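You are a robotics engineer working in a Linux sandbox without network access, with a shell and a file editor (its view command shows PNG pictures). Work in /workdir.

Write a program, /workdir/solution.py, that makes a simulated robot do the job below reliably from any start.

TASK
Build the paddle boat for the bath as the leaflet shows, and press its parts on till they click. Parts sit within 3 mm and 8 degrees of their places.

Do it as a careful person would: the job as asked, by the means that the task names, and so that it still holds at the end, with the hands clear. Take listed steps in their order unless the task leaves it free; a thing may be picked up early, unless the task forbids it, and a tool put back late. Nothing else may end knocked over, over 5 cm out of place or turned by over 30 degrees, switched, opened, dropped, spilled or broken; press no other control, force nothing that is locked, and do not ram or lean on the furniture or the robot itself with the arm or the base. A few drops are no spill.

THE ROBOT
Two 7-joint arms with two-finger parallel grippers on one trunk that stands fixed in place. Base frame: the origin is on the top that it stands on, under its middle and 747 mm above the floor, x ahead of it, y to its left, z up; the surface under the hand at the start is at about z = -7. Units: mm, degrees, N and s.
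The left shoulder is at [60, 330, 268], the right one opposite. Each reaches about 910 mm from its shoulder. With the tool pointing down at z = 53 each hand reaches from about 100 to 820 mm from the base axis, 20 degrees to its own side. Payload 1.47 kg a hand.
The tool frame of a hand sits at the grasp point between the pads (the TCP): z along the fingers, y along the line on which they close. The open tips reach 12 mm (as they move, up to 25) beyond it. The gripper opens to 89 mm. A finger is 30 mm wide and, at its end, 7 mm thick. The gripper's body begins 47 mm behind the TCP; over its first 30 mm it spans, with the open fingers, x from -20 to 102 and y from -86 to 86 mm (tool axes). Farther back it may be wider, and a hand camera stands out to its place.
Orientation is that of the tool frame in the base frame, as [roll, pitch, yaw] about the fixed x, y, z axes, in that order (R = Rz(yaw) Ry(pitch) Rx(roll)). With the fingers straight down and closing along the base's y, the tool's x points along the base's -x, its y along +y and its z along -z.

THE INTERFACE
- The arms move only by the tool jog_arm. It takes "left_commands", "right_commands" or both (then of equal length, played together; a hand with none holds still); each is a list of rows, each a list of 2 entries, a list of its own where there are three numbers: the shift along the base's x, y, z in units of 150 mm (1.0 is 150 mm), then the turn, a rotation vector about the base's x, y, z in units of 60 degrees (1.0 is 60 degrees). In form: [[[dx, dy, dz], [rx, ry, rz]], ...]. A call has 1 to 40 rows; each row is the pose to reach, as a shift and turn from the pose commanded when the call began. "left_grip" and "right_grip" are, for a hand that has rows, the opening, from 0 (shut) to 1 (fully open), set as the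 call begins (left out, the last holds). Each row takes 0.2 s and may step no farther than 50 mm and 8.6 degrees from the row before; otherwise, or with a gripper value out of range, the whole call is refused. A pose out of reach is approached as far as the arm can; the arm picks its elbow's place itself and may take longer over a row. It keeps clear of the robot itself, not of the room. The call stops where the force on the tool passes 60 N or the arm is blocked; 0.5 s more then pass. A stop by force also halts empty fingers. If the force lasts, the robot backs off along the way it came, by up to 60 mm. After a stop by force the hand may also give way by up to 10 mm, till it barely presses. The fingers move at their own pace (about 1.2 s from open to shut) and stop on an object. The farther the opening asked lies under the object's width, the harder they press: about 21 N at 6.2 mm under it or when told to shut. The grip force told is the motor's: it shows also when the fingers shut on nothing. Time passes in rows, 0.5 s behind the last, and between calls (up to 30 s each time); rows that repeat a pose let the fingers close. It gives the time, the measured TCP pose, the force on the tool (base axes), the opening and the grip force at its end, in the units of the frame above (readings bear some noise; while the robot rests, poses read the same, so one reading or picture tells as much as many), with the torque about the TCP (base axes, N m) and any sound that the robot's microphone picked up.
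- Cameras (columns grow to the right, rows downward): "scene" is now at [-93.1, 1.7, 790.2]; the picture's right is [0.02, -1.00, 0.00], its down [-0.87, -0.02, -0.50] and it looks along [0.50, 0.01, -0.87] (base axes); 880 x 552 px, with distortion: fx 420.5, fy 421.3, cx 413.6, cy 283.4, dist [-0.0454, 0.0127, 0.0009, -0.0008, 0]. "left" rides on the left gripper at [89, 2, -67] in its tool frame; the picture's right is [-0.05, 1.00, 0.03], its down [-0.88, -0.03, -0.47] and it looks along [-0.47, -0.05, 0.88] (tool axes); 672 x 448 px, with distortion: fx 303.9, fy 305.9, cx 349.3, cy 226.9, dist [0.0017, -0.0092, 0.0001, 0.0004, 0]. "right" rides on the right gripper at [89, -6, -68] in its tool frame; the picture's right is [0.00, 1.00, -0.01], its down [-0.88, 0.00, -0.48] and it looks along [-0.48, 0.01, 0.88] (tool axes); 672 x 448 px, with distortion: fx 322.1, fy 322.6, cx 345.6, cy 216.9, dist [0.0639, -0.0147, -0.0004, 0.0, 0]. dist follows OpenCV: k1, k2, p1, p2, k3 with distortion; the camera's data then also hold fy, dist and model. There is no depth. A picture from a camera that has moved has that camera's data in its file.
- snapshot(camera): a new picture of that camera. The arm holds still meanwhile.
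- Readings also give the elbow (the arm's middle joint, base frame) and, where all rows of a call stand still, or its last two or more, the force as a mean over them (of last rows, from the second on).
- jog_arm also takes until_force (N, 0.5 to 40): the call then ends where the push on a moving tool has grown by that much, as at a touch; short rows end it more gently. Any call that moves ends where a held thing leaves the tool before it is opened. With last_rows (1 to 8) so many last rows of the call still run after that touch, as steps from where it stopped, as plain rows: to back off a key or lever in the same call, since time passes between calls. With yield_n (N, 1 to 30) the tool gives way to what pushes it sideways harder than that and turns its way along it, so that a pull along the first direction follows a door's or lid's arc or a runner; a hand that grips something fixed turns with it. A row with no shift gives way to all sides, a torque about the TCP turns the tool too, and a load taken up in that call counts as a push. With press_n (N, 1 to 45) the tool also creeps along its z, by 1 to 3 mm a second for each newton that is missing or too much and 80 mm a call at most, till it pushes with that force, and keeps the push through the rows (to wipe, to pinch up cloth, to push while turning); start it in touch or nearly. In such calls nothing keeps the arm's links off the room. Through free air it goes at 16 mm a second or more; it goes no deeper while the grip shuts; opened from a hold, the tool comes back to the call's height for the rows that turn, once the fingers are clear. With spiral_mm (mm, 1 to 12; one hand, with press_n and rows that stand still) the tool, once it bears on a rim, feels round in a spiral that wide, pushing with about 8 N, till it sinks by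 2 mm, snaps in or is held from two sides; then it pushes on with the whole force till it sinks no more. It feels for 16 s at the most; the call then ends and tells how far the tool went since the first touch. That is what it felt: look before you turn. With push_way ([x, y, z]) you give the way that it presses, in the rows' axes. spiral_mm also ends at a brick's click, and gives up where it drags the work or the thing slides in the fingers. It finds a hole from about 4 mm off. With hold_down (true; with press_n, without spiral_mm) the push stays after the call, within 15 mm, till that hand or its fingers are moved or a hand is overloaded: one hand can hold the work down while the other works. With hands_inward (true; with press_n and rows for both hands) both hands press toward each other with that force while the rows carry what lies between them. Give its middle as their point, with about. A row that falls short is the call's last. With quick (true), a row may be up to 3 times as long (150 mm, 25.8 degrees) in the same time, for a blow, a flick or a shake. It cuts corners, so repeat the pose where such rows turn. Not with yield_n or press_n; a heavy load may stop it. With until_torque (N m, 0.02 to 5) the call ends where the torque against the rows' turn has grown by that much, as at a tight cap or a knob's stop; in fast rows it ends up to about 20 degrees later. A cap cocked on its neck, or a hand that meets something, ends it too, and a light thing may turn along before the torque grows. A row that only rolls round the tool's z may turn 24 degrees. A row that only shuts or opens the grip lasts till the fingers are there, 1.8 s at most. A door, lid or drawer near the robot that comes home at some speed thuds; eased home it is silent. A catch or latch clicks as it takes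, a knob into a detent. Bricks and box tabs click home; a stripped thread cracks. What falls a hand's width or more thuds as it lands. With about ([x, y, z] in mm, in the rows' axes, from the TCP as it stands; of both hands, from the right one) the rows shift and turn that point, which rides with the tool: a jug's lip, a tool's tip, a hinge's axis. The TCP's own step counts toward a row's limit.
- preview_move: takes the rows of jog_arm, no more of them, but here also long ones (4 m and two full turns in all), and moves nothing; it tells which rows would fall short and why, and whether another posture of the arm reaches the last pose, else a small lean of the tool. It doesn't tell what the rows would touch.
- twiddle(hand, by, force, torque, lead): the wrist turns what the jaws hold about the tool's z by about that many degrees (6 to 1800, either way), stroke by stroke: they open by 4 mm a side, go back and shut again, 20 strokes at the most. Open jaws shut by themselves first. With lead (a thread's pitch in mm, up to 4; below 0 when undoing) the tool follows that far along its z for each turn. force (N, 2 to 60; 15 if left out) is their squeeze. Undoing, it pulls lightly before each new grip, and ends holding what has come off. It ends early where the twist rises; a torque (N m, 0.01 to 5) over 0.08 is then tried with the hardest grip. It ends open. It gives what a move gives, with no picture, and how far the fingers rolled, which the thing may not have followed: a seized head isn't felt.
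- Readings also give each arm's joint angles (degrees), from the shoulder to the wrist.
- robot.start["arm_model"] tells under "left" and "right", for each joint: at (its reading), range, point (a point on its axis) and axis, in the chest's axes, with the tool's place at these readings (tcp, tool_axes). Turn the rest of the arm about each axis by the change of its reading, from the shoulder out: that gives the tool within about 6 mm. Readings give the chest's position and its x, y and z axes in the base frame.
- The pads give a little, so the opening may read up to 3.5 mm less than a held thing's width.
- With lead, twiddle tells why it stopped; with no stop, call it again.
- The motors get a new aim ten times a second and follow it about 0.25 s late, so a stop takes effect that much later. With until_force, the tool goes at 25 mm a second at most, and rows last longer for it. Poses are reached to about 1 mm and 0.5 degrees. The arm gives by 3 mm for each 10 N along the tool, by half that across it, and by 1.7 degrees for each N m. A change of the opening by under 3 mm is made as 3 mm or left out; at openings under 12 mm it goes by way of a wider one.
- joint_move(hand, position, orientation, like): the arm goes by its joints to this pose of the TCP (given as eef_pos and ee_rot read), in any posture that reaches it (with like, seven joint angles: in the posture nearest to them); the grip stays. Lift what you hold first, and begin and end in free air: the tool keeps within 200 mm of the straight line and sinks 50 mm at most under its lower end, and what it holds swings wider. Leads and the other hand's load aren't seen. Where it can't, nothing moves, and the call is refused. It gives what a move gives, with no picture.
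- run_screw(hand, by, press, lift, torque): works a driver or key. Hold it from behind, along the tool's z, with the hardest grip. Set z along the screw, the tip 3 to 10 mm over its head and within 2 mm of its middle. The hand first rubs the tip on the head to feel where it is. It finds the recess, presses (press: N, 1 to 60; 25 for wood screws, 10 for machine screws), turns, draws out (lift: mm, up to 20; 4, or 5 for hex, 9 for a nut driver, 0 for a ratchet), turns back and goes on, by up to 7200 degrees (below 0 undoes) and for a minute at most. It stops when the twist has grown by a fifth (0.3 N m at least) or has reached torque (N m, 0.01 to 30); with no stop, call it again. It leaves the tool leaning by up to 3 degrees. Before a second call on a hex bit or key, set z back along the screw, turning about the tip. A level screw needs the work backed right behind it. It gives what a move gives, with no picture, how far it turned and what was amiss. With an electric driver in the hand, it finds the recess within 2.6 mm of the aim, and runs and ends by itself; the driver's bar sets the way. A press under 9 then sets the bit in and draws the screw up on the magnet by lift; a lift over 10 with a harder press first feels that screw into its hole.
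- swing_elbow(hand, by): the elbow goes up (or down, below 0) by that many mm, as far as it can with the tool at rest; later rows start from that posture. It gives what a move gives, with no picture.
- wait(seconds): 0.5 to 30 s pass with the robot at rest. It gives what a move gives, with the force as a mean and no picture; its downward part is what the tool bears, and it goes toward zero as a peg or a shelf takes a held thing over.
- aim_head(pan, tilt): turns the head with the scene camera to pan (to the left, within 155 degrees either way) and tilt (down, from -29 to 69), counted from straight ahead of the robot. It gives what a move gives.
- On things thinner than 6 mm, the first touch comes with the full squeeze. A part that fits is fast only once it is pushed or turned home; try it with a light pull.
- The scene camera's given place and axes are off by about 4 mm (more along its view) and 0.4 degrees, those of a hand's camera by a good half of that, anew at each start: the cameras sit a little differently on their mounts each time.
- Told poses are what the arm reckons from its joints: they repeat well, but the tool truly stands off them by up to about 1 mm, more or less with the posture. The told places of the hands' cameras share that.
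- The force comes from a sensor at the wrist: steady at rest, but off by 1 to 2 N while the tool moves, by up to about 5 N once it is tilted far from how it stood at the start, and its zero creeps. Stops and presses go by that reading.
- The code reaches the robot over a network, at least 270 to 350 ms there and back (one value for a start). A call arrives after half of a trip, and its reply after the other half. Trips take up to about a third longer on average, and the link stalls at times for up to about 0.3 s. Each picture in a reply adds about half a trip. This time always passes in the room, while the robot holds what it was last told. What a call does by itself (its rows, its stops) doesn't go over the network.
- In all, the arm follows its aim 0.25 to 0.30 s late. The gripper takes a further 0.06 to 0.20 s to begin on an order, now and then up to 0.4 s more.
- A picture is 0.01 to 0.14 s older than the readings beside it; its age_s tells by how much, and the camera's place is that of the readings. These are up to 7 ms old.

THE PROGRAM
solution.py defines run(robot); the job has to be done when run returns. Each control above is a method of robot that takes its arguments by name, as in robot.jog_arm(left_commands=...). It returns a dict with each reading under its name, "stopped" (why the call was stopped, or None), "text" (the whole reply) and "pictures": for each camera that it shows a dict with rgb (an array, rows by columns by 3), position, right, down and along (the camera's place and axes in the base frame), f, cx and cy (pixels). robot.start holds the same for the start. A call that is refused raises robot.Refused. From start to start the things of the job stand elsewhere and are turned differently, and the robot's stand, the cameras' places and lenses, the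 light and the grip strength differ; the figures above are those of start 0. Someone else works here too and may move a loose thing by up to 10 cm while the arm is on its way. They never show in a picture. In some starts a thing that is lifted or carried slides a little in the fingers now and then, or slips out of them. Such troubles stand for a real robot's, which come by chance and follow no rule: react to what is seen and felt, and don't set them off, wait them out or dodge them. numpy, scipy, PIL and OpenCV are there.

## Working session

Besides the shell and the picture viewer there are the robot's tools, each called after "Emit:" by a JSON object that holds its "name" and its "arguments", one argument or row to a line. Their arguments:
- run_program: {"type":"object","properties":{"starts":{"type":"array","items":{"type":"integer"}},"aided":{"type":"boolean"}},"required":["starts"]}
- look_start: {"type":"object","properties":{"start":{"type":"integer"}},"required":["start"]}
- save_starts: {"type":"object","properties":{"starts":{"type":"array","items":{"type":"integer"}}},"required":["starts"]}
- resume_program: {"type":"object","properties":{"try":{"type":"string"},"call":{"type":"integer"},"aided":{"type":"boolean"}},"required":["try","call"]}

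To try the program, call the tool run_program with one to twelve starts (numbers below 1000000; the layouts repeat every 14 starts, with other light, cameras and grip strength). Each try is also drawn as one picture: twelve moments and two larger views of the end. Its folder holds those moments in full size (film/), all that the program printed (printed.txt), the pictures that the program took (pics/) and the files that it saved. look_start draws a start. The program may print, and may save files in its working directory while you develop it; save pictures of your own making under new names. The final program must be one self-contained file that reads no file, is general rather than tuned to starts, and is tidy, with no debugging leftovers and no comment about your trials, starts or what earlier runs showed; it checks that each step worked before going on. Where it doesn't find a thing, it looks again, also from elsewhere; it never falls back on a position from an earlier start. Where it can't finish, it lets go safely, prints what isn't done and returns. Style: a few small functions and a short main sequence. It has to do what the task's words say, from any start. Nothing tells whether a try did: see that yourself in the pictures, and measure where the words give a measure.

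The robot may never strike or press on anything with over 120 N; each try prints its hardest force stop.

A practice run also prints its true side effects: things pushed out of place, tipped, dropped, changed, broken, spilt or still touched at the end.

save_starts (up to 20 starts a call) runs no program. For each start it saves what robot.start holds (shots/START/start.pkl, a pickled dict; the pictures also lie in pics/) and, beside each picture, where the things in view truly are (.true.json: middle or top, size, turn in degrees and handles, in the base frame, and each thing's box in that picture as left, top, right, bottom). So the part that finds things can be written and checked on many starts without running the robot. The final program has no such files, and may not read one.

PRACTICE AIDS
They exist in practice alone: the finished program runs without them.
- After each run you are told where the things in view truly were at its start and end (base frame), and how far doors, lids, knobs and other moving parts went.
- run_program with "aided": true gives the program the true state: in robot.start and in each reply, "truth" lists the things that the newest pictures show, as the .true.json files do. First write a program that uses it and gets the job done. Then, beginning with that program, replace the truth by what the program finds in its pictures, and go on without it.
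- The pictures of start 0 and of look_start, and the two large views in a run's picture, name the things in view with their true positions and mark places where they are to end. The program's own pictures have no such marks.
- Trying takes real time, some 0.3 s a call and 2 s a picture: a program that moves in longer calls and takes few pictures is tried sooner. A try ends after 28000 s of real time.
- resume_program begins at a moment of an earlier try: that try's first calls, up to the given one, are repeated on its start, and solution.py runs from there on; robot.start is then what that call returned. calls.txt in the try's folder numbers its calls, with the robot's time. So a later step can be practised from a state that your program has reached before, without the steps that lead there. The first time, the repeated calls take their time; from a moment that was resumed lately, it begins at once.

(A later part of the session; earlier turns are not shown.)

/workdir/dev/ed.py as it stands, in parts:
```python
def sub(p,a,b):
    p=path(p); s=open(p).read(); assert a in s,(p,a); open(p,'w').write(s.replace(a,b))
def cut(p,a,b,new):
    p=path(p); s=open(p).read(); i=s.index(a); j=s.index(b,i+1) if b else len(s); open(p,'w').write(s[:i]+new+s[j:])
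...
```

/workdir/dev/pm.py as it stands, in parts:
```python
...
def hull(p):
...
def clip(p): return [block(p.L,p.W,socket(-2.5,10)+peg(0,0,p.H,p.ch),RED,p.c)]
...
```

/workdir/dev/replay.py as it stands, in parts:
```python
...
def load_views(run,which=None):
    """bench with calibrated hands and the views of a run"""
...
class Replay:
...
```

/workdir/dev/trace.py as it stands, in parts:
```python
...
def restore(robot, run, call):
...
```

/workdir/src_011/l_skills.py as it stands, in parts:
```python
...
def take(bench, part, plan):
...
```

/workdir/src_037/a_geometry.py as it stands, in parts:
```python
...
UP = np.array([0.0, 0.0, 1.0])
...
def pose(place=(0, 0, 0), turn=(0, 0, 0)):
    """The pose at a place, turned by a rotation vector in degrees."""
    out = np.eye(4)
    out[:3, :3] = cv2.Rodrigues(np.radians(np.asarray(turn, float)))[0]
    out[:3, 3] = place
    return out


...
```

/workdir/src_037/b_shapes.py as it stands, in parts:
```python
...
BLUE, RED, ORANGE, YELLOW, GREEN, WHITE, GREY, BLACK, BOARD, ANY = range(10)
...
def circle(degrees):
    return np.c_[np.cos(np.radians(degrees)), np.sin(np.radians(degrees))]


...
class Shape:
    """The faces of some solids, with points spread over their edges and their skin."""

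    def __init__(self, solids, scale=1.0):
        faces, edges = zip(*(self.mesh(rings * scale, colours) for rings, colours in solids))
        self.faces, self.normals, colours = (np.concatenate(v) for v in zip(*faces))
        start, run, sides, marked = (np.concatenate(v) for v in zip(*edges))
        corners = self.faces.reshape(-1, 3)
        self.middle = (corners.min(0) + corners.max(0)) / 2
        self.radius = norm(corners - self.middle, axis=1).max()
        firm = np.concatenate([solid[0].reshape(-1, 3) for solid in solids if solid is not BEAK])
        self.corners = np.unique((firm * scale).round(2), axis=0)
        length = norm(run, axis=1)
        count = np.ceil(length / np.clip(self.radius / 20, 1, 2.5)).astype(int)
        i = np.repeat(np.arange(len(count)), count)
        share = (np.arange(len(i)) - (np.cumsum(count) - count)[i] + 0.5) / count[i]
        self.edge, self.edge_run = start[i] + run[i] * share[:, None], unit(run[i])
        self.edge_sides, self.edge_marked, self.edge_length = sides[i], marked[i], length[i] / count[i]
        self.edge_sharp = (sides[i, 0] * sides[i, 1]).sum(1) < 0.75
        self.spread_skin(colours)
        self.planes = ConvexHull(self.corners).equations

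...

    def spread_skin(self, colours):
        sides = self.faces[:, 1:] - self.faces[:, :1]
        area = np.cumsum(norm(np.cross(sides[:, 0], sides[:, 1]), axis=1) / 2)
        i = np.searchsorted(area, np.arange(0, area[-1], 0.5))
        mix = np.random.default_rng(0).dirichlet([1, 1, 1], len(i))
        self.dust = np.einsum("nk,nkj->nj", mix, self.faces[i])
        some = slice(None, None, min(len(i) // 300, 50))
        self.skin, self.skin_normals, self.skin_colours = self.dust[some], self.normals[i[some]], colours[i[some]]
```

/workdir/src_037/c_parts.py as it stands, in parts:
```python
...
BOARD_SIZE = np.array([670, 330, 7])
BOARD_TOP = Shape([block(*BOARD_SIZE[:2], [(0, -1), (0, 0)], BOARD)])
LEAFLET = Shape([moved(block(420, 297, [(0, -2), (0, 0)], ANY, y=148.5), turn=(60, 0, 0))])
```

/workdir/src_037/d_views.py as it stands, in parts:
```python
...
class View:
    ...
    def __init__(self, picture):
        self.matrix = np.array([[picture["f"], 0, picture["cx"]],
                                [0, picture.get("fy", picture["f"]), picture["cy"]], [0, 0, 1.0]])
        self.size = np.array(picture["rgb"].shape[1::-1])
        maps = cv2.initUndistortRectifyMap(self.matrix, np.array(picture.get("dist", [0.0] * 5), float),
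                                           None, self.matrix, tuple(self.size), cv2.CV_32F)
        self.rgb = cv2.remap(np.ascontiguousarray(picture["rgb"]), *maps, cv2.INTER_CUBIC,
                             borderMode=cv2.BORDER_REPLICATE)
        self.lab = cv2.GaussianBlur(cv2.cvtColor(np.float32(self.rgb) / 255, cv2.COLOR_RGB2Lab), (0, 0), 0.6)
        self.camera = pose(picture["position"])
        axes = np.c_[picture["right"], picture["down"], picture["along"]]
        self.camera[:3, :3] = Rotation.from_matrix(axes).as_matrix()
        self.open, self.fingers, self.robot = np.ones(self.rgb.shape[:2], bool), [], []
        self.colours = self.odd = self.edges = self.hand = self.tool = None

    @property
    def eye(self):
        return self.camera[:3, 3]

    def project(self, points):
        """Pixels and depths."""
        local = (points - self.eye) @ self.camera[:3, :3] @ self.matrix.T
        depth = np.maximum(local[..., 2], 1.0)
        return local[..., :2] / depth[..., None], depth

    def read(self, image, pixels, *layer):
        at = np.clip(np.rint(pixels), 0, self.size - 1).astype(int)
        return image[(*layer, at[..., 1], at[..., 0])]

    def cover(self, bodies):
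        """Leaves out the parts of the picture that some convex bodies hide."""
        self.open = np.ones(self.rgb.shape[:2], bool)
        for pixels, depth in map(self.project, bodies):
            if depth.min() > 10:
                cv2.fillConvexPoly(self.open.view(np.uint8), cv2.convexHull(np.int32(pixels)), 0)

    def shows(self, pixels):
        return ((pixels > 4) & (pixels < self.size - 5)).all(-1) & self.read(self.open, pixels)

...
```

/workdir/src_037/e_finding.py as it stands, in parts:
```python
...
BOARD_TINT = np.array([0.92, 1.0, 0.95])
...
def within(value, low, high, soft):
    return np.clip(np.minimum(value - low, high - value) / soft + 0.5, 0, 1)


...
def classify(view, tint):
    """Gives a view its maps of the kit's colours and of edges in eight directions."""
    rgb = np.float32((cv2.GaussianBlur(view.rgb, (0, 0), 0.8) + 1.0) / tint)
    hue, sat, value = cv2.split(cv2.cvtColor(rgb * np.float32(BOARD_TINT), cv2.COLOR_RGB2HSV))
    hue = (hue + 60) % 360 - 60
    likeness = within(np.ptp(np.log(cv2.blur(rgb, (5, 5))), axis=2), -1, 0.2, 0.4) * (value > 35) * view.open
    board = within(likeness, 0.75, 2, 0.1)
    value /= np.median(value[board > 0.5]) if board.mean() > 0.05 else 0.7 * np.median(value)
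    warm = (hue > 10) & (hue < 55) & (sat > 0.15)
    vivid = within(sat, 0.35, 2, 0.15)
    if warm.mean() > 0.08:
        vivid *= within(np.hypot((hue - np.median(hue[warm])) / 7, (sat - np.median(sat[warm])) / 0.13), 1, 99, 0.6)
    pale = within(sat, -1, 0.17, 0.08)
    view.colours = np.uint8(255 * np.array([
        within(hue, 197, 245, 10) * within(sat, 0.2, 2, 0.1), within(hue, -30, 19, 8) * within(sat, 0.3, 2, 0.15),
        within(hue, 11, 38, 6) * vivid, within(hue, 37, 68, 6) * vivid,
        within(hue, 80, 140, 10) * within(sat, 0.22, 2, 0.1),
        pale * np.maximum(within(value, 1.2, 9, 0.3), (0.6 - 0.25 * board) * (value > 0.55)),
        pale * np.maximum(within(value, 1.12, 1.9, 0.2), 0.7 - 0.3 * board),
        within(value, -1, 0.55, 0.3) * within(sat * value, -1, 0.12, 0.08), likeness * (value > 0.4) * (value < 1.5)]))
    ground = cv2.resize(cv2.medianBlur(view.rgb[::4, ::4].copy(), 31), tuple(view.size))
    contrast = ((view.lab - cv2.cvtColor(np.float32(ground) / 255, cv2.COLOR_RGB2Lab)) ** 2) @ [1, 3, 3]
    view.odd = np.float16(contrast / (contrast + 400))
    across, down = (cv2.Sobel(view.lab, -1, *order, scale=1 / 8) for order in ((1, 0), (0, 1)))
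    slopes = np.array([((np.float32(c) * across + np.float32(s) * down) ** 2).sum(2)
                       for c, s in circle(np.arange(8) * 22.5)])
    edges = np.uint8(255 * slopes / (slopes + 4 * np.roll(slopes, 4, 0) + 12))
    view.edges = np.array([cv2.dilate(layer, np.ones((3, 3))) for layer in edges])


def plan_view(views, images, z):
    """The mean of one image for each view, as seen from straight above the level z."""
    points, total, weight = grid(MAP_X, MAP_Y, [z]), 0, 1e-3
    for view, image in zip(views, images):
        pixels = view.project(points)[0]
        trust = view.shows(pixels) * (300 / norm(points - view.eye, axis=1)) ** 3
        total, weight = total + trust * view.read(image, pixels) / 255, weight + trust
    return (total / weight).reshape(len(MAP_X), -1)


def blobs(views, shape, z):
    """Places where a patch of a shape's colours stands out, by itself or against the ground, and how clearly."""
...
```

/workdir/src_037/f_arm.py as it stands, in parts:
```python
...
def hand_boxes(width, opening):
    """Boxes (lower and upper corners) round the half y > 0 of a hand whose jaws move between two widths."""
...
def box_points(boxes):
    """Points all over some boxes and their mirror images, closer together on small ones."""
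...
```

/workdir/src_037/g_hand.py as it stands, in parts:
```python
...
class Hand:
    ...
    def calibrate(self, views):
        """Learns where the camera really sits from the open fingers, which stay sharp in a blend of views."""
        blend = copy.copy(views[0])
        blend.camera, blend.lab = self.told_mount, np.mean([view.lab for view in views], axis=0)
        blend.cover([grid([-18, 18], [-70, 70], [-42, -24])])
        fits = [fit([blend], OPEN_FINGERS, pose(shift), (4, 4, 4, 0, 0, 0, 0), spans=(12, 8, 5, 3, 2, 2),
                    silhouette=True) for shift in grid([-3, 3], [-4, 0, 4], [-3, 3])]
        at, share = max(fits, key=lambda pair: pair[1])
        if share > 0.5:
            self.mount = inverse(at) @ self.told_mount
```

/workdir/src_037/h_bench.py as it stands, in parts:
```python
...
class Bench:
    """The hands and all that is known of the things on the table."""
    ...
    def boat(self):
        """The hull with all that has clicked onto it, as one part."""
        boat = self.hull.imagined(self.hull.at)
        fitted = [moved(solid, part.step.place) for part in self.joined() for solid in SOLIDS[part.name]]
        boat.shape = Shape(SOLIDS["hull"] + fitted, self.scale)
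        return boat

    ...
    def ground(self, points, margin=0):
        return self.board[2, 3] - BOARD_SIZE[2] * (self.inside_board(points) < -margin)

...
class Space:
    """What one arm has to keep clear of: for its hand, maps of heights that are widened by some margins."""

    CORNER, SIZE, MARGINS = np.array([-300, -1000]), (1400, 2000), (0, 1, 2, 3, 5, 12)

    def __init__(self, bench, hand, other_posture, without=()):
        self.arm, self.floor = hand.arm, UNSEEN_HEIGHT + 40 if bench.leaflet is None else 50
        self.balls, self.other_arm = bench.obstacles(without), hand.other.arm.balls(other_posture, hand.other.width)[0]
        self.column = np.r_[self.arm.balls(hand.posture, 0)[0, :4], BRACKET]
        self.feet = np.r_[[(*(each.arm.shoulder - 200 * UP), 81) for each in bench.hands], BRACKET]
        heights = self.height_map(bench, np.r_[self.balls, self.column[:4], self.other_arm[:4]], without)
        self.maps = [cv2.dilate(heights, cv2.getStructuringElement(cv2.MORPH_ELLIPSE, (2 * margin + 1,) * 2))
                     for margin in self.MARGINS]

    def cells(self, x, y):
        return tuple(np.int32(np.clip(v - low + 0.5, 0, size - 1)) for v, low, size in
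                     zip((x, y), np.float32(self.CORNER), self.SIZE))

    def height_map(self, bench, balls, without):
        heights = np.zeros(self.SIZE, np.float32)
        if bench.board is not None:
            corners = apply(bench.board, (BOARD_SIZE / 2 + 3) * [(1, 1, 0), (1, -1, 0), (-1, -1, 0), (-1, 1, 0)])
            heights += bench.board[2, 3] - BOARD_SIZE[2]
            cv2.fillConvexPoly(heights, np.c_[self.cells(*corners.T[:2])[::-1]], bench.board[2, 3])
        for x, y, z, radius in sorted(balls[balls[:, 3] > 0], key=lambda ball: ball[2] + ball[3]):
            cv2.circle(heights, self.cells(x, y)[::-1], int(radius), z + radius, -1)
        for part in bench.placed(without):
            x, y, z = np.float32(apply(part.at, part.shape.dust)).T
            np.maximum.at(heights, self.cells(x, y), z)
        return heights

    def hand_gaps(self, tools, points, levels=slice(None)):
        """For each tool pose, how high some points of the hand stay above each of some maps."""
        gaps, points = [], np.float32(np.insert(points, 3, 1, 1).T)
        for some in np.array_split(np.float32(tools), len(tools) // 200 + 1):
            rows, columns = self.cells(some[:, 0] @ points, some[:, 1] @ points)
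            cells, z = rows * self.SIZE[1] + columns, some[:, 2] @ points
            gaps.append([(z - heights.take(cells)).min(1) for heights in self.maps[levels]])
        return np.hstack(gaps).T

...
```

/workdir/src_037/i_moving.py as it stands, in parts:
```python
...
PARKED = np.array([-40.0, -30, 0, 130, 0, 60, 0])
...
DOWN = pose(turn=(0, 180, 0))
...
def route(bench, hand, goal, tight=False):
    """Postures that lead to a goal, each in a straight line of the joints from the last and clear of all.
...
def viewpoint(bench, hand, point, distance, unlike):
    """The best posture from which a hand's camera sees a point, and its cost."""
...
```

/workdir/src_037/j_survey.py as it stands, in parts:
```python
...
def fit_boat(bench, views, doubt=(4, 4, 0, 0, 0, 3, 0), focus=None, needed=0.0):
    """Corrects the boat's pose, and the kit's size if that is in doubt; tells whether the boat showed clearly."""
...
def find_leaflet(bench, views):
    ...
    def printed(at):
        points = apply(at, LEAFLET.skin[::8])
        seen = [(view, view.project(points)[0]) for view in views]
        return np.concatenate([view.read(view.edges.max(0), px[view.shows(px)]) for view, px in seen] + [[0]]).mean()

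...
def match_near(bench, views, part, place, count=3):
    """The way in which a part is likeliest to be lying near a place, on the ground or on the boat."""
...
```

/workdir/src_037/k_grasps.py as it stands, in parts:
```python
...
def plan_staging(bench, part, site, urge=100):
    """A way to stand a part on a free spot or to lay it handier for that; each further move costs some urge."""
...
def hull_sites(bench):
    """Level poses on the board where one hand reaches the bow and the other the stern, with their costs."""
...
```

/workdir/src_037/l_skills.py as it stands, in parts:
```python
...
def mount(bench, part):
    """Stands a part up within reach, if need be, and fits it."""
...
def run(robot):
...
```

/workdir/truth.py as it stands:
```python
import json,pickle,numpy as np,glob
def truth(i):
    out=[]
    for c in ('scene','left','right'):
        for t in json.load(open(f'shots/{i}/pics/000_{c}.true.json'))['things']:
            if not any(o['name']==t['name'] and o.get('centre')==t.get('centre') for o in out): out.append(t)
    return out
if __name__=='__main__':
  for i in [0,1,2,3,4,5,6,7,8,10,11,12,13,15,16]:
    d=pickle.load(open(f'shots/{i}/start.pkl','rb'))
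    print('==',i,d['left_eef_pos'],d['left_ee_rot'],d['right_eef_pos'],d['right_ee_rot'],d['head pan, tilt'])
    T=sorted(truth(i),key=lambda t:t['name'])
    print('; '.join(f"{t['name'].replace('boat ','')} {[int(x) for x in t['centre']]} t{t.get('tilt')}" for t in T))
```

```bash
cd /workdir && cat dev/t76.py dev/all.py dev/replay.py dev/common.py dev/ed.py; ls -la --time-style=full-iso runs/037_start66/pics | awk '{print $7,$9}' | sed -n '50,62p'; ls -la --time-style=full-iso runs/037_start126/pics | awk '{print $7,$9}' | sed -n '54,68p'
```

```text
# the whole survey again from a run's recorded views
exec(open('dev/all.py').read())
for run in sys.argv[1:]:
    S=pickle.load(open(f'runs/{run}/states.pkl','rb')); c0=min(S); t0=time.time()
    b,V=load_views(run,range(len(snaps_before(run,c0,99))))
    overview=lambda b:V[:10]; sweep=lambda b,d:[v.hand.develop(v) for v in V[10:-3]]; look_round=lambda *a:[v.hand.develop(v) for v in V[-3:]]
    _s=search; calls=[]
    def search(b,v,p,l):
        m=_s(b,v,p,l); calls.append((p.name,m.share)); return m
    survey(b); search=_s; T=all_truth(V); out=[]
    for p in b.parts[1:]:
        e,t=truth_error(p,T)
        if e is None: out.append(p.name+(' LOST' if p.at is None else ' no truth'))
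        elif norm(e)>2.8 or abs(lean(p.at)-t['tilt'])>7: out.append(f"{p.name} {e.round(1)} L{lean(p.at):.0f}/{t['tilt']}")
    print(run,f'{time.time()-t0:.0f}s',out,'weak',[f'{n}{s:.2f}' for n,s in calls[:15] if s<SURE],'again',[f'{n}{s:.2f}' for n,s in calls[15:]],flush=True)
import glob,os
os.environ.setdefault('OMP_NUM_THREADS','1'); os.environ.setdefault('OPENBLAS_NUM_THREADS','1')
for f in sorted(glob.glob('/workdir/'+os.environ.get('SRC','src')+'/*.py'))+['/workdir/dev/common.py']: exec(compile(open(f).read(),f,'exec'))
from truth import truth
np.set_printoptions(suppress=True,precision=2,linewidth=200)
IDS=sorted(int(d) for d in os.listdir('/workdir/shots') if os.path.exists(f'/workdir/shots/{d}/start.pkl'))
exec(open('/workdir/dev/replay.py').read())
def load_log(run):
    d=f'/workdir/runs/{run}'; start,log=pickle.load(open(d+'/log.pkl','rb'))
    for c,p in start['pictures'].items(): p['rgb']=cv2.imread(f'{d}/pics/000_{c}.png')[...,::-1]
    files=sorted([f for f in glob.glob(d+'/pics/*.png') if not os.path.basename(f).startswith('000')],key=lambda f:int(os.path.basename(f).split('_')[0]))
    snaps=[l for l in log if l[0]=='snapshot']
    assert len(files)==len(snaps),(len(files),len(snaps))
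    for f,l in zip(files,snaps): l[2]['file']=f
    return start,log
def with_rgb(reply):
    return {**reply,'pictures':{c:{**p,'rgb':cv2.imread(reply['file'])[...,::-1]} for c,p in reply['pictures'].items()}}
def load_views(run,which=None):
    """bench with calibrated hands and the views of a run"""
    start,log=load_log(run); R=types.SimpleNamespace(start=start); b=Bench(R); V=[]; n=0
    for k,(name,a,reply) in enumerate(log):
        if isinstance(reply,str): continue
        if name=='snapshot':
            if which is None or n in which:
                R.snapshot=lambda camera:with_rgb(reply); v=b.hands[HANDS.index(a['camera'])].picture(); v.truth=reply.get('truth',[]); v.call=k+1; v.n=n; V.append(v)
            n+=1
        else: b.hands[0].readings.update(reply)
    return b,V
def all_truth(V):
    out=[]
    for v in V[::-1]:
        for t in v.truth:
            if 'centre' in t and not any(o['name']==t['name'] and norm(np.subtract(o['centre'],t['centre']))<20 for o in out): out.append(t)
    return out
class End(BaseException): pass
class Replay:
    class Refused(Exception): pass
    def __init__(s,run,stop=None): s.start,s.log=load_log(run); s.k=0; s.stop=stop or len(s.log)
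    def __getattr__(s,name):
        def call(**k):
            if s.k>=s.stop: raise End()
            n,a,reply=s.log[s.k]; s.k+=1
            if n!=name or set(a)!=set(k): print('DIVERGED at',s.k,n,a,name,k); raise End()
            if isinstance(reply,str): raise s.Refused(reply)
            return with_rgb(reply) if n=='snapshot' else reply
        return call
def restore(b,run,call=None):
    S=pickle.load(open(f'/workdir/runs/{run}/states.pkl','rb')); k=max([c for c in S if call is None or c<=call] or [min(S)])
    s,b.board,b.leaflet,parts,hands=S[k]; b.move_boat(parts[0][0]@np.diag([s/b.scale]*3+[1]))
    for p,(a,m) in zip(b.parts,parts): p.at,p.mounted=a,m
    for h,v in zip(b.hands,hands): h.told_mount,h.mount,h.tint=v
def view_at(run,call,cache={}):
    if run not in cache: cache[run]=load_log(run)
    start,log=cache[run]; R=types.SimpleNamespace(start=start); b=Bench(R); restore(b,run,call)
    for n,a,r in log[:call]:
        if n!='snapshot' and not isinstance(r,str): b.hands[0].readings.update(r)
    n,a,r=log[call-1]; R.snapshot=lambda camera:with_rgb(r); v=b.hands[HANDS.index(a['camera'])].picture(); v.truth=r.get('truth',[]); return b,v
def snaps_before(run,call,n):
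    return [k+1 for k,l in enumerate(pickle.load(open(f'/workdir/runs/{run}/log.pkl','rb'))[1][:call]) if l[0]=='snapshot'][-n:]
import sys,glob,pickle,types,time
sys.path.insert(0,'/workdir')
from mont import mont
NAMES={'boat hull':'hull','ballast block':'ballast','paddle wheel':'wheel','life ring':'ring','boat cabin':'cabin','axle clip':'clip','deck vent':'vent','wheelhouse':'wheelhouse','smokestack':'stack','wheelhouse roof':'roof','smokestack crown':'crown','duck captain':'duck','boat mast':'mast','boat flag':'flag'}
def draw(view,shape,at,size=300,others=(),text=None):
    pts,n,w=outline(view,shape,at,others); px=view.project(apply(at,pts))[0]
    if len(px)<3: return np.zeros((size,size,3),np.uint8)
    c=(px.min(0)+px.max(0))/2; r=(px.max(0)-px.min(0)).max()*0.6+4; k=size/2/r
    M=np.array([[k,0,size/2-k*c[0]],[0,k,size/2-k*c[1]]])
    im=cv2.warpAffine(view.rgb[...,::-1].copy(),M,(size,size),flags=cv2.INTER_CUBIC)
    for p in px*k+M[:,2]: cv2.circle(im,(int(round(p[0])),int(round(p[1]))),1 if size>250 else 0,(255,0,255),-1)
    if text: cv2.putText(im,text,(2,12),0,0.4,(0,0,0),3); cv2.putText(im,text,(2,12),0,0.4,(255,255,255),1)
    return im
def truth_error(part,T):
    ts=[t for t in T if NAMES.get(t['name'])==part.name]
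    if not ts or part.at is None: return None,None
    mid=part.shape.middle.copy()
    if part.name=='duck': mid[0]=0
    c=apply(part.at,mid); t=min(ts,key=lambda t:norm(c-t['centre']))
    return c-t['centre'],t
def survey_offline(run):
    b,V=load_views(run); n=8 if run<'011' else 10
    learn_cameras(b,V[:n]); find_board(b,V[:n]); find_leaflet(b,V[:n])
    for v in V[n:]: v.hand.develop(v)
    measure_hull(b,V[n+8:n+11])
    return b,V[:n+11]
def sub(p,a,b):
    p=path(p); s=open(p).read(); assert a in s,(p,a); open(p,'w').write(s.replace(a,b))
def cut(p,a,b,new):
    p=path(p); s=open(p).read(); i=s.index(a); j=s.index(b,i+1) if b else len(s); open(p,'w').write(s[:i]+new+s[j:])
def path(p):
    import glob
    return glob.glob(f'/workdir/src/{p}_*.py')[0] if len(p)==1 else p
00:00:00.000000000 066_right.json
00:00:00.000000000 066_right.png
00:00:00.000000000 069_right.json
00:00:00.000000000 069_right.png
00:00:00.000000000 072_right.json
00:00:00.000000000 072_right.png
00:00:00.000000000 075_right.json
00:00:00.000000000 075_right.png
00:00:00.000000000 080_left.json
00:00:00.000000000 080_left.png
00:00:00.000000000 082_left.json
00:00:00.000000000 082_left.png
00:00:00.000000000 086_left.json
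00:00:00.000000000 072_right.json
00:00:00.000000000 072_right.png
00:00:00.000000000 074_right.json
00:00:00.000000000 074_right.png
00:00:00.000000000 077_right.json
00:00:00.000000000 077_right.png
00:00:00.000000000 080_right.json
00:00:00.000000000 080_right.png
00:00:00.000000000 083_right.json
00:00:00.000000000 083_right.png
00:00:00.000000000 089_left.json
00:00:00.000000000 089_left.png
00:00:00.000000000 092_left.json
00:00:00.000000000 092_left.png
00:00:00.000000000 094_left.json
```

```bash
cd /workdir && cat > dev/t100.py <<'E'
# memory along a replayed run: RUN [stop]
exec(open('dev/mem.py').read())
exec(open('dev/all.py').read())
import tracemalloc
mem('loaded')
R=Replay(sys.argv[1], int(sys.argv[2]) if len(sys.argv)>2 else None); mem('log')
TM=os.environ.get('TM')
if TM: tracemalloc.start()
peak={}
def wrap(name,loud=True):
    f=globals()[name]
    def g(*a,**k):
        t=time.process_time()
        if TM: base=tracemalloc.get_traced_memory()[0]; tracemalloc.reset_peak()
        try: return f(*a,**k)
        finally:
            if TM: c,p=tracemalloc.get_traced_memory(); extra=f' base {base>>20} now {c>>20} peak {p>>20}'
            else: extra=''
            mem(f'{R.k} {name} {time.process_time()-t:.1f}s'+extra)
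    globals()[name]=g
for n in 'overview learn_cameras find_board find_leaflet sweep measure_hull find_parts tune_camera choose_site plan_staging plan_fitting plan_handover carry fit_on locate'.split(): wrap(n)
try: run(R)
except End: pass
mem('end'); print(time.process_time())
E
TM=1 timeout 560 python3 dev/t100.py 037_start66 130 2>&1 | cut -c1-200
```

```text
loaded {'VmHWM': 203, 'VmRSS': 148, 'RssAnon': 96, 'RssFile': 51}
log {'VmHWM': 203, 'VmRSS': 172, 'RssAnon': 119, 'RssFile': 52}
26 overview 3.2s base 13 now 114 peak 179 {'VmHWM': 385, 'VmRSS': 348, 'RssAnon': 289, 'RssFile': 59}
26 learn_cameras 7.6s base 114 now 114 peak 173 {'VmHWM': 385, 'VmRSS': 326, 'RssAnon': 266, 'RssFile': 59}
26 find_board 2.6s base 114 now 114 peak 154 {'VmHWM': 385, 'VmRSS': 341, 'RssAnon': 281, 'RssFile': 60}
26 find_leaflet 1.8s base 114 now 114 peak 117 {'VmHWM': 385, 'VmRSS': 341, 'RssAnon': 281, 'RssFile': 60}
55 sweep 8.0s base 114 now 245 peak 310 {'VmHWM': 519, 'VmRSS': 489, 'RssAnon': 429, 'RssFile': 60}
63 measure_hull 0.7s base 275 now 275 peak 293 {'VmHWM': 549, 'VmRSS': 520, 'RssAnon': 460, 'RssFile': 60}
63 find_parts 444.8s base 275 now 275 peak 313 {'VmHWM': 549, 'VmRSS': 520, 'RssAnon': 460, 'RssFile': 60}
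63 tune_camera 6.5s base 275 now 275 peak 284 {'VmHWM': 549, 'VmRSS': 521, 'RssAnon': 460, 'RssFile': 61}
63 tune_camera 4.0s base 275 now 275 peak 284 {'VmHWM': 549, 'VmRSS': 521, 'RssAnon': 460, 'RssFile': 61}
63 measure_hull 1.5s base 275 now 275 peak 293 {'VmHWM': 549, 'VmRSS': 521, 'RssAnon': 460, 'RssFile': 61}
63 find_parts 0.0s base 275 now 275 peak 275 {'VmHWM': 549, 'VmRSS': 521, 'RssAnon': 460, 'RssFile': 61}
63 choose_site 15.8s base 13 now 14 peak 90 {'VmHWM': 549, 'VmRSS': 522, 'RssAnon': 461, 'RssFile': 61}
```

```bash
cd /workdir && python3 - <<'E'
exec(open('dev/ed.py').read())
sub('b','''    """The faces of some solids, with points spread over their edges and their skin."""

    def __init__(self, solids, scale=1.0):''','''    """The faces of some solids, with points spread over their edges and, one to each grain of area, their skin."""

    def __init__(self, solids, scale=1.0, grain=0.5):''')
sub('b','self.spread_skin(colours)','self.spread_skin(colours, grain)')
sub('b','def spread_skin(self, colours):','def spread_skin(self, colours, grain):')
sub('b','np.arange(0, area[-1], 0.5)','np.arange(0, area[-1], grain)')
sub('c','[(0, -1), (0, 0)], BOARD)])','[(0, -1), (0, 0)], BOARD)], grain=200)')
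sub('c','turn=(60, 0, 0))])','turn=(60, 0, 0))], grain=200)')
sub('j','LEAFLET.skin[::8]','LEAFLET.dust')
sub('d','''        self.lab = cv2.GaussianBlur(cv2.cvtColor(np.float32(self.rgb) / 255, cv2.COLOR_RGB2Lab), (0, 0), 0.6)
''','')
sub('d','self.colours = self.odd = self.edges = self.hand','self.colours = self.odd = self.hand')
sub('d','''    def project(self, points):''','''    @property
    @functools.lru_cache(5)
    def lab(self):
        return cv2.GaussianBlur(cv2.cvtColor(np.float32(self.rgb) / 255, cv2.COLOR_RGB2Lab), (0, 0), 0.6)

    @property
    @functools.lru_cache(5)
    def edges(self):
        """For eight directions, how clear an edge there is at or next to each pixel."""
        across, down = (cv2.Sobel(self.lab, -1, *order, scale=1 / 8) for order in ((1, 0), (0, 1)))
        xx, xy, yy = (np.einsum("ijk,ijk->ij", *pair) for pair in ((across, across), (across, down), (down, down)))
        slopes = (c * c * xx + 2 * c * s * xy + s * s * yy for c, s in np.float32(circle(np.arange(8) * 22.5)))
        return np.array([cv2.dilate(np.uint8(255 * slope / (4 * (xx + yy) - 3 * slope + 12)), np.ones((3, 3)))
                         for slope in slopes])

    def project(self, points):''')
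cut('e','    across, down = (cv2.Sobel','\n\ndef plan_view','')
sub('e','"""Gives a view its maps of the kit\'s colours and of edges in eight directions."""','"""Gives a view its maps of the kit\'s colours and of what stands out against the ground."""')
sub('e','    return np.clip(np.minimum(value - low, high - value) / soft + 0.5, 0, 1)','    return np.clip(np.minimum(value - low, high - value) / soft + 0.5, 0, 1)')
sub('e','** 2) @ [1, 3, 3]','** 2) @ np.float32([1, 3, 3])')
sub('g','blend.camera, blend.lab = self.told_mount, np.mean([view.lab for view in views], axis=0)','blend.camera, blend.rgb = self.told_mount, np.mean([view.rgb for view in views], 0, np.float32)')
sub('h','''        self.maps = [cv2.dilate(heights, cv2.getStructuringElement(cv2.MORPH_ELLIPSE, (2 * margin + 1,) * 2))
                     for margin in self.MARGINS]''','''        discs = (cv2.getStructuringElement(cv2.MORPH_ELLIPSE, (2 * margin + 1,) * 2) for margin in self.MARGINS)
        self.maps = [cv2.dilate(heights, disc) for disc in discs]''')
sub('h','''            np.maximum.at(heights, self.cells(x, y), z)
        return heights''','''            np.maximum.at(heights, self.cells(x, y), z)
        return cv2.divide(heights, self.UNIT, dtype=cv2.CV_16S)''')
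sub('h','CORNER, SIZE, MARGINS = np.array([-300, -1000]), (1400, 2000), (0, 1, 2, 3, 5, 12)','CORNER, SIZE, UNIT, MARGINS = np.array([-300, -1000]), (1400, 2000), 0.05, (0, 1, 2, 3, 5, 12)')
sub('h','(z - heights.take(cells)).min(1)','(z - np.float32(self.UNIT) * heights.take(cells)).min(1)')
E
cat > /tmp/cmp.py <<'E'
exec(open('dev/all.py').read())
out={}
for run in ['037_start66','037_start126','033_start58','033_start61','033_start63','033_start64']:
    b,V=load_views(run,range(10))
    for h in b.hands: h.calibrate([v for v in V if v.hand is h])
    t=time.time(); e=V[1].edges; te=time.time()-t; t=time.time(); V[2].lab; tl=time.time()-t; t=time.time(); classify(V[3],BOARD_TINT); tc=time.time()-t
    restore(b,run); t=time.time(); s=Space(b,b.hands[0],PARKED); ts=time.time()-t
    print(run,[h.mount[:3,3] for h in b.hands],e.sum(),V[1].colours.sum(),f'{te:.3f} {tl:.3f} {tc:.3f} {ts:.3f}', s.hand_gaps(np.array([pose(b.hull.middle+UP*60)@DOWN]),box_points(hand_boxes(20,30))))
E
SRC=src_037 python3 /tmp/cmp.py; python3 /tmp/cmp.py
```

```text
037_start66 [array([ 91.31,  -6.38, -68.93]), array([ 88.3 ,  -2.52, -67.2 ])] 70009421 73936449 0.000 0.000 0.082 0.133 [[-63.96 -63.96 -63.96 -63.97 -63.97 -63.97]]
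037_start126 [array([ 92.37,   0.91, -64.59]), array([ 90.56,  -2.37, -71.04])] 84284124 73077535 0.000 0.000 0.084 0.109 [[-69.86 -69.86 -69.86 -69.86 -69.86 -69.86]]
033_start58 [array([ 84.22,  -0.98, -65.81]), array([ 91.  ,  -1.88, -69.56])] 74770600 44112445 0.000 0.000 0.090 0.117 [[-58.58 -58.58 -58.58 -58.58 -58.58 -58.58]]
033_start61 [array([ 89.41,   1.03, -65.26]), array([ 85.9 ,  -6.08, -65.02])] 77828189 84367549 0.000 0.000 0.082 0.110 [[-67.3 -67.3 -67.3 -67.3 -67.3 -67.3]]
033_start63 [array([ 87.06,   0.77, -66.6 ]), array([ 85.28,  -5.66, -61.45])] 72952133 71076908 0.000 0.000 0.085 0.107 [[-16.11 -16.11 -16.11 -16.11 -16.11 -16.11]]
033_start64 [array([ 86.21,  -5.96, -64.99]), array([ 90.83,   0.9 , -66.86])] 79111009 88048615 0.000 0.000 0.088 0.112 [[-71.59 -71.59 -71.59 -71.59 -71.59 -71.59]]
037_start66 [array([ 91.31,  -6.38, -68.93]), array([ 88.3 ,  -2.52, -67.2 ])] 70009419 73936449 0.011 0.002 0.047 0.069 [[-63.96 -63.96 -63.96 -63.96 -63.96 -63.96]]
037_start126 [array([ 92.37,   0.91, -64.59]), array([ 90.56,  -2.37, -71.04])] 84284119 73077535 0.011 0.003 0.049 0.070 [[-69.88 -69.88 -69.88 -69.88 -69.88 -69.88]]
033_start58 [array([ 84.22,  -0.98, -65.81]), array([ 91.  ,  -1.88, -69.56])] 74770587 44112445 0.011 0.003 0.053 0.069 [[-58.57 -58.57 -58.57 -58.57 -58.57 -58.57]]
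033_start61 [array([ 89.41,   1.03, -65.26]), array([ 85.9 ,  -6.08, -65.02])] 77828182 84367549 0.011 0.002 0.042 0.076 [[-67.3 -67.3 -67.3 -67.3 -67.3 -67.3]]
033_start63 [array([ 87.06,   0.77, -66.6 ]), array([ 85.28,  -5.66, -61.45])] 72952136 71076908 0.011 0.002 0.043 0.067 [[-16.13 -16.13 -16.13 -16.13 -16.13 -16.13]]
033_start64 [array([ 86.21,  -5.96, -64.99]), array([ 90.83,   0.9 , -66.86])] 79111017 88048615 0.011 0.002 0.048 0.075 [[-71.57 -71.57 -71.57 -71.57 -71.57 -71.57]]
```

```bash
cd /workdir && python3 - <<'E'
exec(open('dev/ed.py').read())
sub('e','''    view.colours = np.uint8(255 * np.array([
''','''    layers = (
''')
sub('e','''likeness * (value > 0.4) * (value < 1.5)]))
''','''likeness * (value > 0.4) * (value < 1.5))
    view.colours = np.array([np.uint8(255 * layer) for layer in layers])
''')
E
timeout 560 python3 dev/t100.py 037_start66 130 2>&1 | cut -c1-200
```

```text
loaded {'VmHWM': 102, 'VmRSS': 99, 'RssAnon': 47, 'RssFile': 51}
log {'VmHWM': 127, 'VmRSS': 127, 'RssAnon': 74, 'RssFile': 52}
26 overview 1.6s {'VmHWM': 275, 'VmRSS': 253, 'RssAnon': 194, 'RssFile': 59}
26 learn_cameras 5.2s {'VmHWM': 283, 'VmRSS': 283, 'RssAnon': 223, 'RssFile': 60}
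26 find_board 3.6s {'VmHWM': 283, 'VmRSS': 283, 'RssAnon': 223, 'RssFile': 60}
26 find_leaflet 2.6s {'VmHWM': 283, 'VmRSS': 283, 'RssAnon': 223, 'RssFile': 60}
55 sweep 4.0s {'VmHWM': 360, 'VmRSS': 332, 'RssAnon': 271, 'RssFile': 60}
63 measure_hull 0.6s {'VmHWM': 364, 'VmRSS': 343, 'RssAnon': 282, 'RssFile': 60}
63 find_parts 233.7s {'VmHWM': 364, 'VmRSS': 328, 'RssAnon': 268, 'RssFile': 60}
63 tune_camera 2.9s {'VmHWM': 364, 'VmRSS': 334, 'RssAnon': 273, 'RssFile': 61}
63 tune_camera 1.7s {'VmHWM': 364, 'VmRSS': 334, 'RssAnon': 273, 'RssFile': 61}
63 measure_hull 0.8s {'VmHWM': 364, 'VmRSS': 337, 'RssAnon': 275, 'RssFile': 61}
63 find_parts 0.0s {'VmHWM': 364, 'VmRSS': 342, 'RssAnon': 281, 'RssFile': 61}
63 choose_site 6.9s {'VmHWM': 364, 'VmRSS': 343, 'RssAnon': 282, 'RssFile': 61}
68 locate 4.1s {'VmHWM': 364, 'VmRSS': 343, 'RssAnon': 282, 'RssFile': 61}
68 plan_staging 16.7s {'VmHWM': 390, 'VmRSS': 334, 'RssAnon': 273, 'RssFile': 61}
DIVERGED at 70 joint_move {'hand': 'left', 'position': [359.2399414037668, 171.46807821163588, 111.0859583802748], 'orientation': [179.99999999999997, -2.2142047989467204, -166.39484585316492], 'like'
70 carry 0.1s {'VmHWM': 390, 'VmRSS': 334, 'RssAnon': 273, 'RssFile': 61}
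end {'VmHWM': 390, 'VmRSS': 334, 'RssAnon': 273, 'RssFile': 61}
308.377870299
```

```bash
cd /workdir && cat > dev/t101.py <<'E'
exec(open('dev/mem.py').read())
exec(open('dev/all.py').read())
import tracemalloc
run='037_start66'
b,V=load_views(run,range(12)); restore(b,run,64); mem('x')
tracemalloc.start()
def m(tag,f):
    base=tracemalloc.get_traced_memory()[0]; tracemalloc.reset_peak(); t=time.time(); r=f(); c,p=tracemalloc.get_traced_memory(); print(tag,f'kept {(c-base)/2**20:.1f} peak {(p-base)/2**20:.1f} {time.time()-t:.1f}s',flush=True); return r
m('bench',lambda:Bench(b.robot))
m('classify',lambda:classify(V[0],BOARD_TINT))
m('edges',lambda:V[1].edges)
m('boat',lambda:b.boat())
m('space',lambda:Space(b,b.hands[0],PARKED))
m('viewpoint',lambda:viewpoint(b,b.hands[0],b.hull.middle,200,[]))
m('route',lambda:route(b,b.hands[0],PARKED))
m('blobs',lambda:blobs(V,b.parts[2].shape,14))
m('match',lambda:match_near(b,V,b.parts[2],b.parts[2].middle))
m('matchduck',lambda:match_near(b,V,b.parts[13],b.parts[13].middle))
m('fitboat',lambda:fit_boat(b,V[:2]))
m('sites',lambda:hull_sites(b))
for k in (2,6,13,14):
    m('stage '+b.parts[k].name,lambda:plan_staging(b,b.parts[k],b.hull.at))
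mem('y')
E
python3 dev/t101.py
```

```text
x {'VmHWM': 265, 'VmRSS': 265, 'RssAnon': 207, 'RssFile': 57}
bench kept 13.7 peak 15.1 0.1s
classify kept 6.6 peak 35.9 0.1s
edges kept 5.7 peak 20.4 0.0s
boat kept 3.3 peak 14.8 0.0s
space kept 32.1 peak 37.5 0.1s
viewpoint kept 0.0 peak 38.8 0.4s
route kept 0.0 peak 37.4 0.2s
blobs kept 0.0 peak 25.8 0.4s
match kept 11.5 peak 26.2 5.4s
matchduck kept 4.6 peak 19.3 4.7s
fitboat kept 0.0 peak 14.8 0.7s
sites kept 0.4 peak 2.5 0.6s
stage cabin kept 0.3 peak 47.5 2.6s
stage vent kept 0.9 peak 89.3 26.3s
stage duck kept 0.8 peak 93.5 32.9s
stage mast kept 0.3 peak 51.2 7.6s
y {'VmHWM': 343, 'VmRSS': 270, 'RssAnon': 210, 'RssFile': 60}
```

```bash
cd /workdir && head -30 runs/037_start66/trace.txt | cut -c1-200; grep -n -B12 -A12 "stack is not to be found" runs/037_start126/trace.txt | cut -c1-200
```

```text
63    fit_boat 0.70 [70, 70, 70] [ 0.2 -1.2  0.2] [ 0.   0.  -0.2] err [0.4 0.3 0.1] lean 0/0
63    fit_boat 0.53 [53, 53, 53] [ 0.8  0.2 -0.1] [0.  0.  0.4] err [ 1.2  0.6 -0.1] lean 0/0
63    settle ballast 0.75 [ 0.3 -1.3  1.3] [-0.7  0.6  1.2] err [-0.1  0.8  0.6] lean 1/0
63    settle cabin 0.35 [5.7 0.3 1.1] [ 1.  -6.4 -0.6] err [-1.7  0.4  2.3] lean 22/0
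63    settle cabin 0.55 [ 0.1  0.3 -2.8] [-13.5   7.5   0.1] err [ 0.2  0.6 -0.1] lean 1/0
63    settle cabin 0.36 [1.  2.8 1.4] [-6.9 -5.7 -2.8] err [1.9 0.9 3.9] lean 8/0
63    settle cabin 0.31 [-2.  -0.6  0.3] [-0.9  2.2 -0.1] err [4.3 0.4 2. ] lean 19/0
63    settle cabin 0.44 [ 0.3 -1.6 -0.6] [11.1 -5.4  0.6] err [1.2 0.  2.1] lean 4/0
63    settle cabin 0.51 [ 1.1 -1.  -1.5] [11.8  5.4 -0.5] err [0.3 0.2 1.2] lean 3/0
63    settle wheel 0.67 [ 1.8 -0.3  1.4] [ 0.3 -1.5 -0.2] err [0.8 0.8 0.1] lean 10/9
63    settle wheel 0.41 [ 0.9  0.1 -0. ] [ 0.   0.  -1.4] err [-3.   1.3 -0.4] lean 0/9
63    settle vent 0.74 [ 0.8 -0.9 -1. ] [-2.3  0.2  0.5] err [ 0.5  0.1 -1.3] lean 84/84
63    settle vent 0.73 [ 1.4 -0.8  1.5] [-3.  -0.   0.5] err [-0.1  0.   0.1] lean 87/84
63 CHECKPOINT hull
68    settle flag 0.68 [-0.2  0.1  1.6] [ 7.  -1.1  1.1] err [0.3 0.1 0.2] lean 95/90
68 TAKE duck left cost 123 (1,7) lean 2/2 w 24.5 [347.  168.5  17.2] L98 -> [535.4 301.   19. ] L98 t 211.6
71    grip_part duck 0.75 [ 0.3 -0.7  0. ] [0. 0. 0.] err [ 0.4 -0.1  0. ] lean 98/98
75    width 0.0
75 FAILED the fingers don't hold the part ['grip_part', 'check_grip']
84    fit_boat 0.65 [65, 65, 65] [-0.3 -0.4  0. ] [ 0.   0.  -0.3] err [ 0.8  0.1 -0.1] lean 0/0
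84 CHECKPOINT hull
96    settle duck 0.00 [-0.1  1.6  0.3] [ 0.3 -0.5  0.3] err [-99.9 -72.    0.1] lean 98/100
96    settle mast 0.17 [-2.5 -0.1  0.1] [-0.1  1.1  2.2] err [ 3.8 -7.7 -0.7] lean 96/95
96    settle mast 0.35 [-2.6 -0.6  1.4] [ 9.7 -1.5  3.2] err [ 0.4 -1.9 -4.9] lean 104/95
96    settle mast 0.26 [-1.7 -1.8  1.8] [-0.8 -1.7 -1.6] err [-2.4  1.6 -7.7] lean 109/95
96    settle mast 0.17 [-1.5 -2.3  0.8] [ 0.4 -0.5 -1. ] err [-4.7  7.2  0.3] lean 95/95
96    settle mast 0.38 [-1.9 -0.9  0.1] [-4.7  2.4 -5.5] err [-0.   2.2  5.6] lean 86/95
96    settle mast 0.23 [-1.4  0.1 -1.7] [3.8 1.2 2.4] err [ 2.9 -2.4  7.6] lean 81/95
96    settle flag 0.17 [ 0.8 -0.1  0.1] [ 2.  -3.8 -2.6] err [-8.3 -2.5  1.4] lean 96/90
96    settle flag 0.60 [0.1 3.  0.1] [-14.9   0.7  -3.7] err [ 1.5  0.2 -0.4] lean 91/90
4-64    settle ballast 0.64 [ 1.1 -0.2 -1.7] [-0.4 -0.4 -0.4] err [ 0.8  0.5 -0.5] lean 1/0
5-64    settle cabin 0.74 [ 0.8  0.1 -1.3] [1.8 0.2 0.1] err [0.3 1.3 1.3] lean 1/0
6-64    settle wheelhouse 0.66 [1.9 0.  0.1] [0.  0.  0.1] err [ 0.3  0.4 -0.5] lean 0/0
7-64    settle flag 0.66 [ 1.   0.9 -1.1] [ 0.9  0.3 -0.3] err [0.3 0.4 0. ] lean 91/90
8-64    search stack 27 0.27 err [-0.3  0.5  0.6] lean 90/90
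9-64 CHECKPOINT hull
10-99    search stack 14 0.46 err [-0.5  0.6  0. ] lean 90/90
11-134    search stack 14 0.38 err [-0.5  0.4  0. ] lean 89/90
12-169    search stack 14 0.31 err [-0.3  0.5  0.5] lean 90/90
13-204    search stack 14 0.27 err [-0.3  0.4  1. ] lean 90/90
14-238    search stack 14 0.31 err [-0.3  0.5  0.2] lean 90/90
15-272    search stack 14 0.61 err [-0.2  0.4  0.5] lean 90/90
16:272 FAILED the stack is not to be found ['persist', 'place_hull', 'locate']
17-272 TAKE hull left cost 6 (0,0) lean 10/10 w 28.6 [538.4  41.2  23.9] L0 -> [508.9  32.3  -0.2] L0 t 801.5
18-277    grip_part hull 0.69 [ 0.1 -0.6  0. ] [0. 0. 0.] err [ 0.5 -0.3 -0.1] lean 0/0
19-285    follow_held hull 0.49 [-0.1 -0.   0.2] [ 0.   0.  -0.1] err [-0.1  0.4  0.2] lean 0/0
20-297    fit_boat 0.66 [66, 66, 66] [-1.1 -1.2  0.5] [-0.  -0.  -0.5] err [-0.2 -0.3  0.3] lean 0/0
21-301      jog l [-0. -0. -8.] [0 0 0] -> [465.1 107.8  62.2] F [ 0.1 -0.8  0.3] 0.0  stopped in row 5 (left hand): the force 
22-302      jog l [ 0.  0. -2.] [0. 0. 0.] -> [465.8 107.6  62. ] F [-0.3 -0.5  2.8] 0.0  
23-303      jog l [-2.   0.6 -3.2] [-0.   0.6 -0. ] -> [465.9 107.5  62. ] F [ 0.9 -0.3  7.4] 0.0  
24-306    level err [-0.2 -0.3  0.7] lean 0/0
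25-306 CHECKPOINT ballast
26-310 TAKE ballast right cost 11 (0,2) lean 0/0 w 25.8 [341.3 202.3  16.8] L0 -> [507.8  30.7  23.5] L0 t 907.1
27-315    grip_part ballast 0.70 [ 0.4 -0.3  0. ] [ 0.  0. -0.] err [0.7 0.1 0.8] lean 0/0
28-324    follow_held ballast 0.90 [-0.5  0.2 -0. ] [ 0. -0.  0.] err [0.2 1.4 0.5] lean 0/0
```

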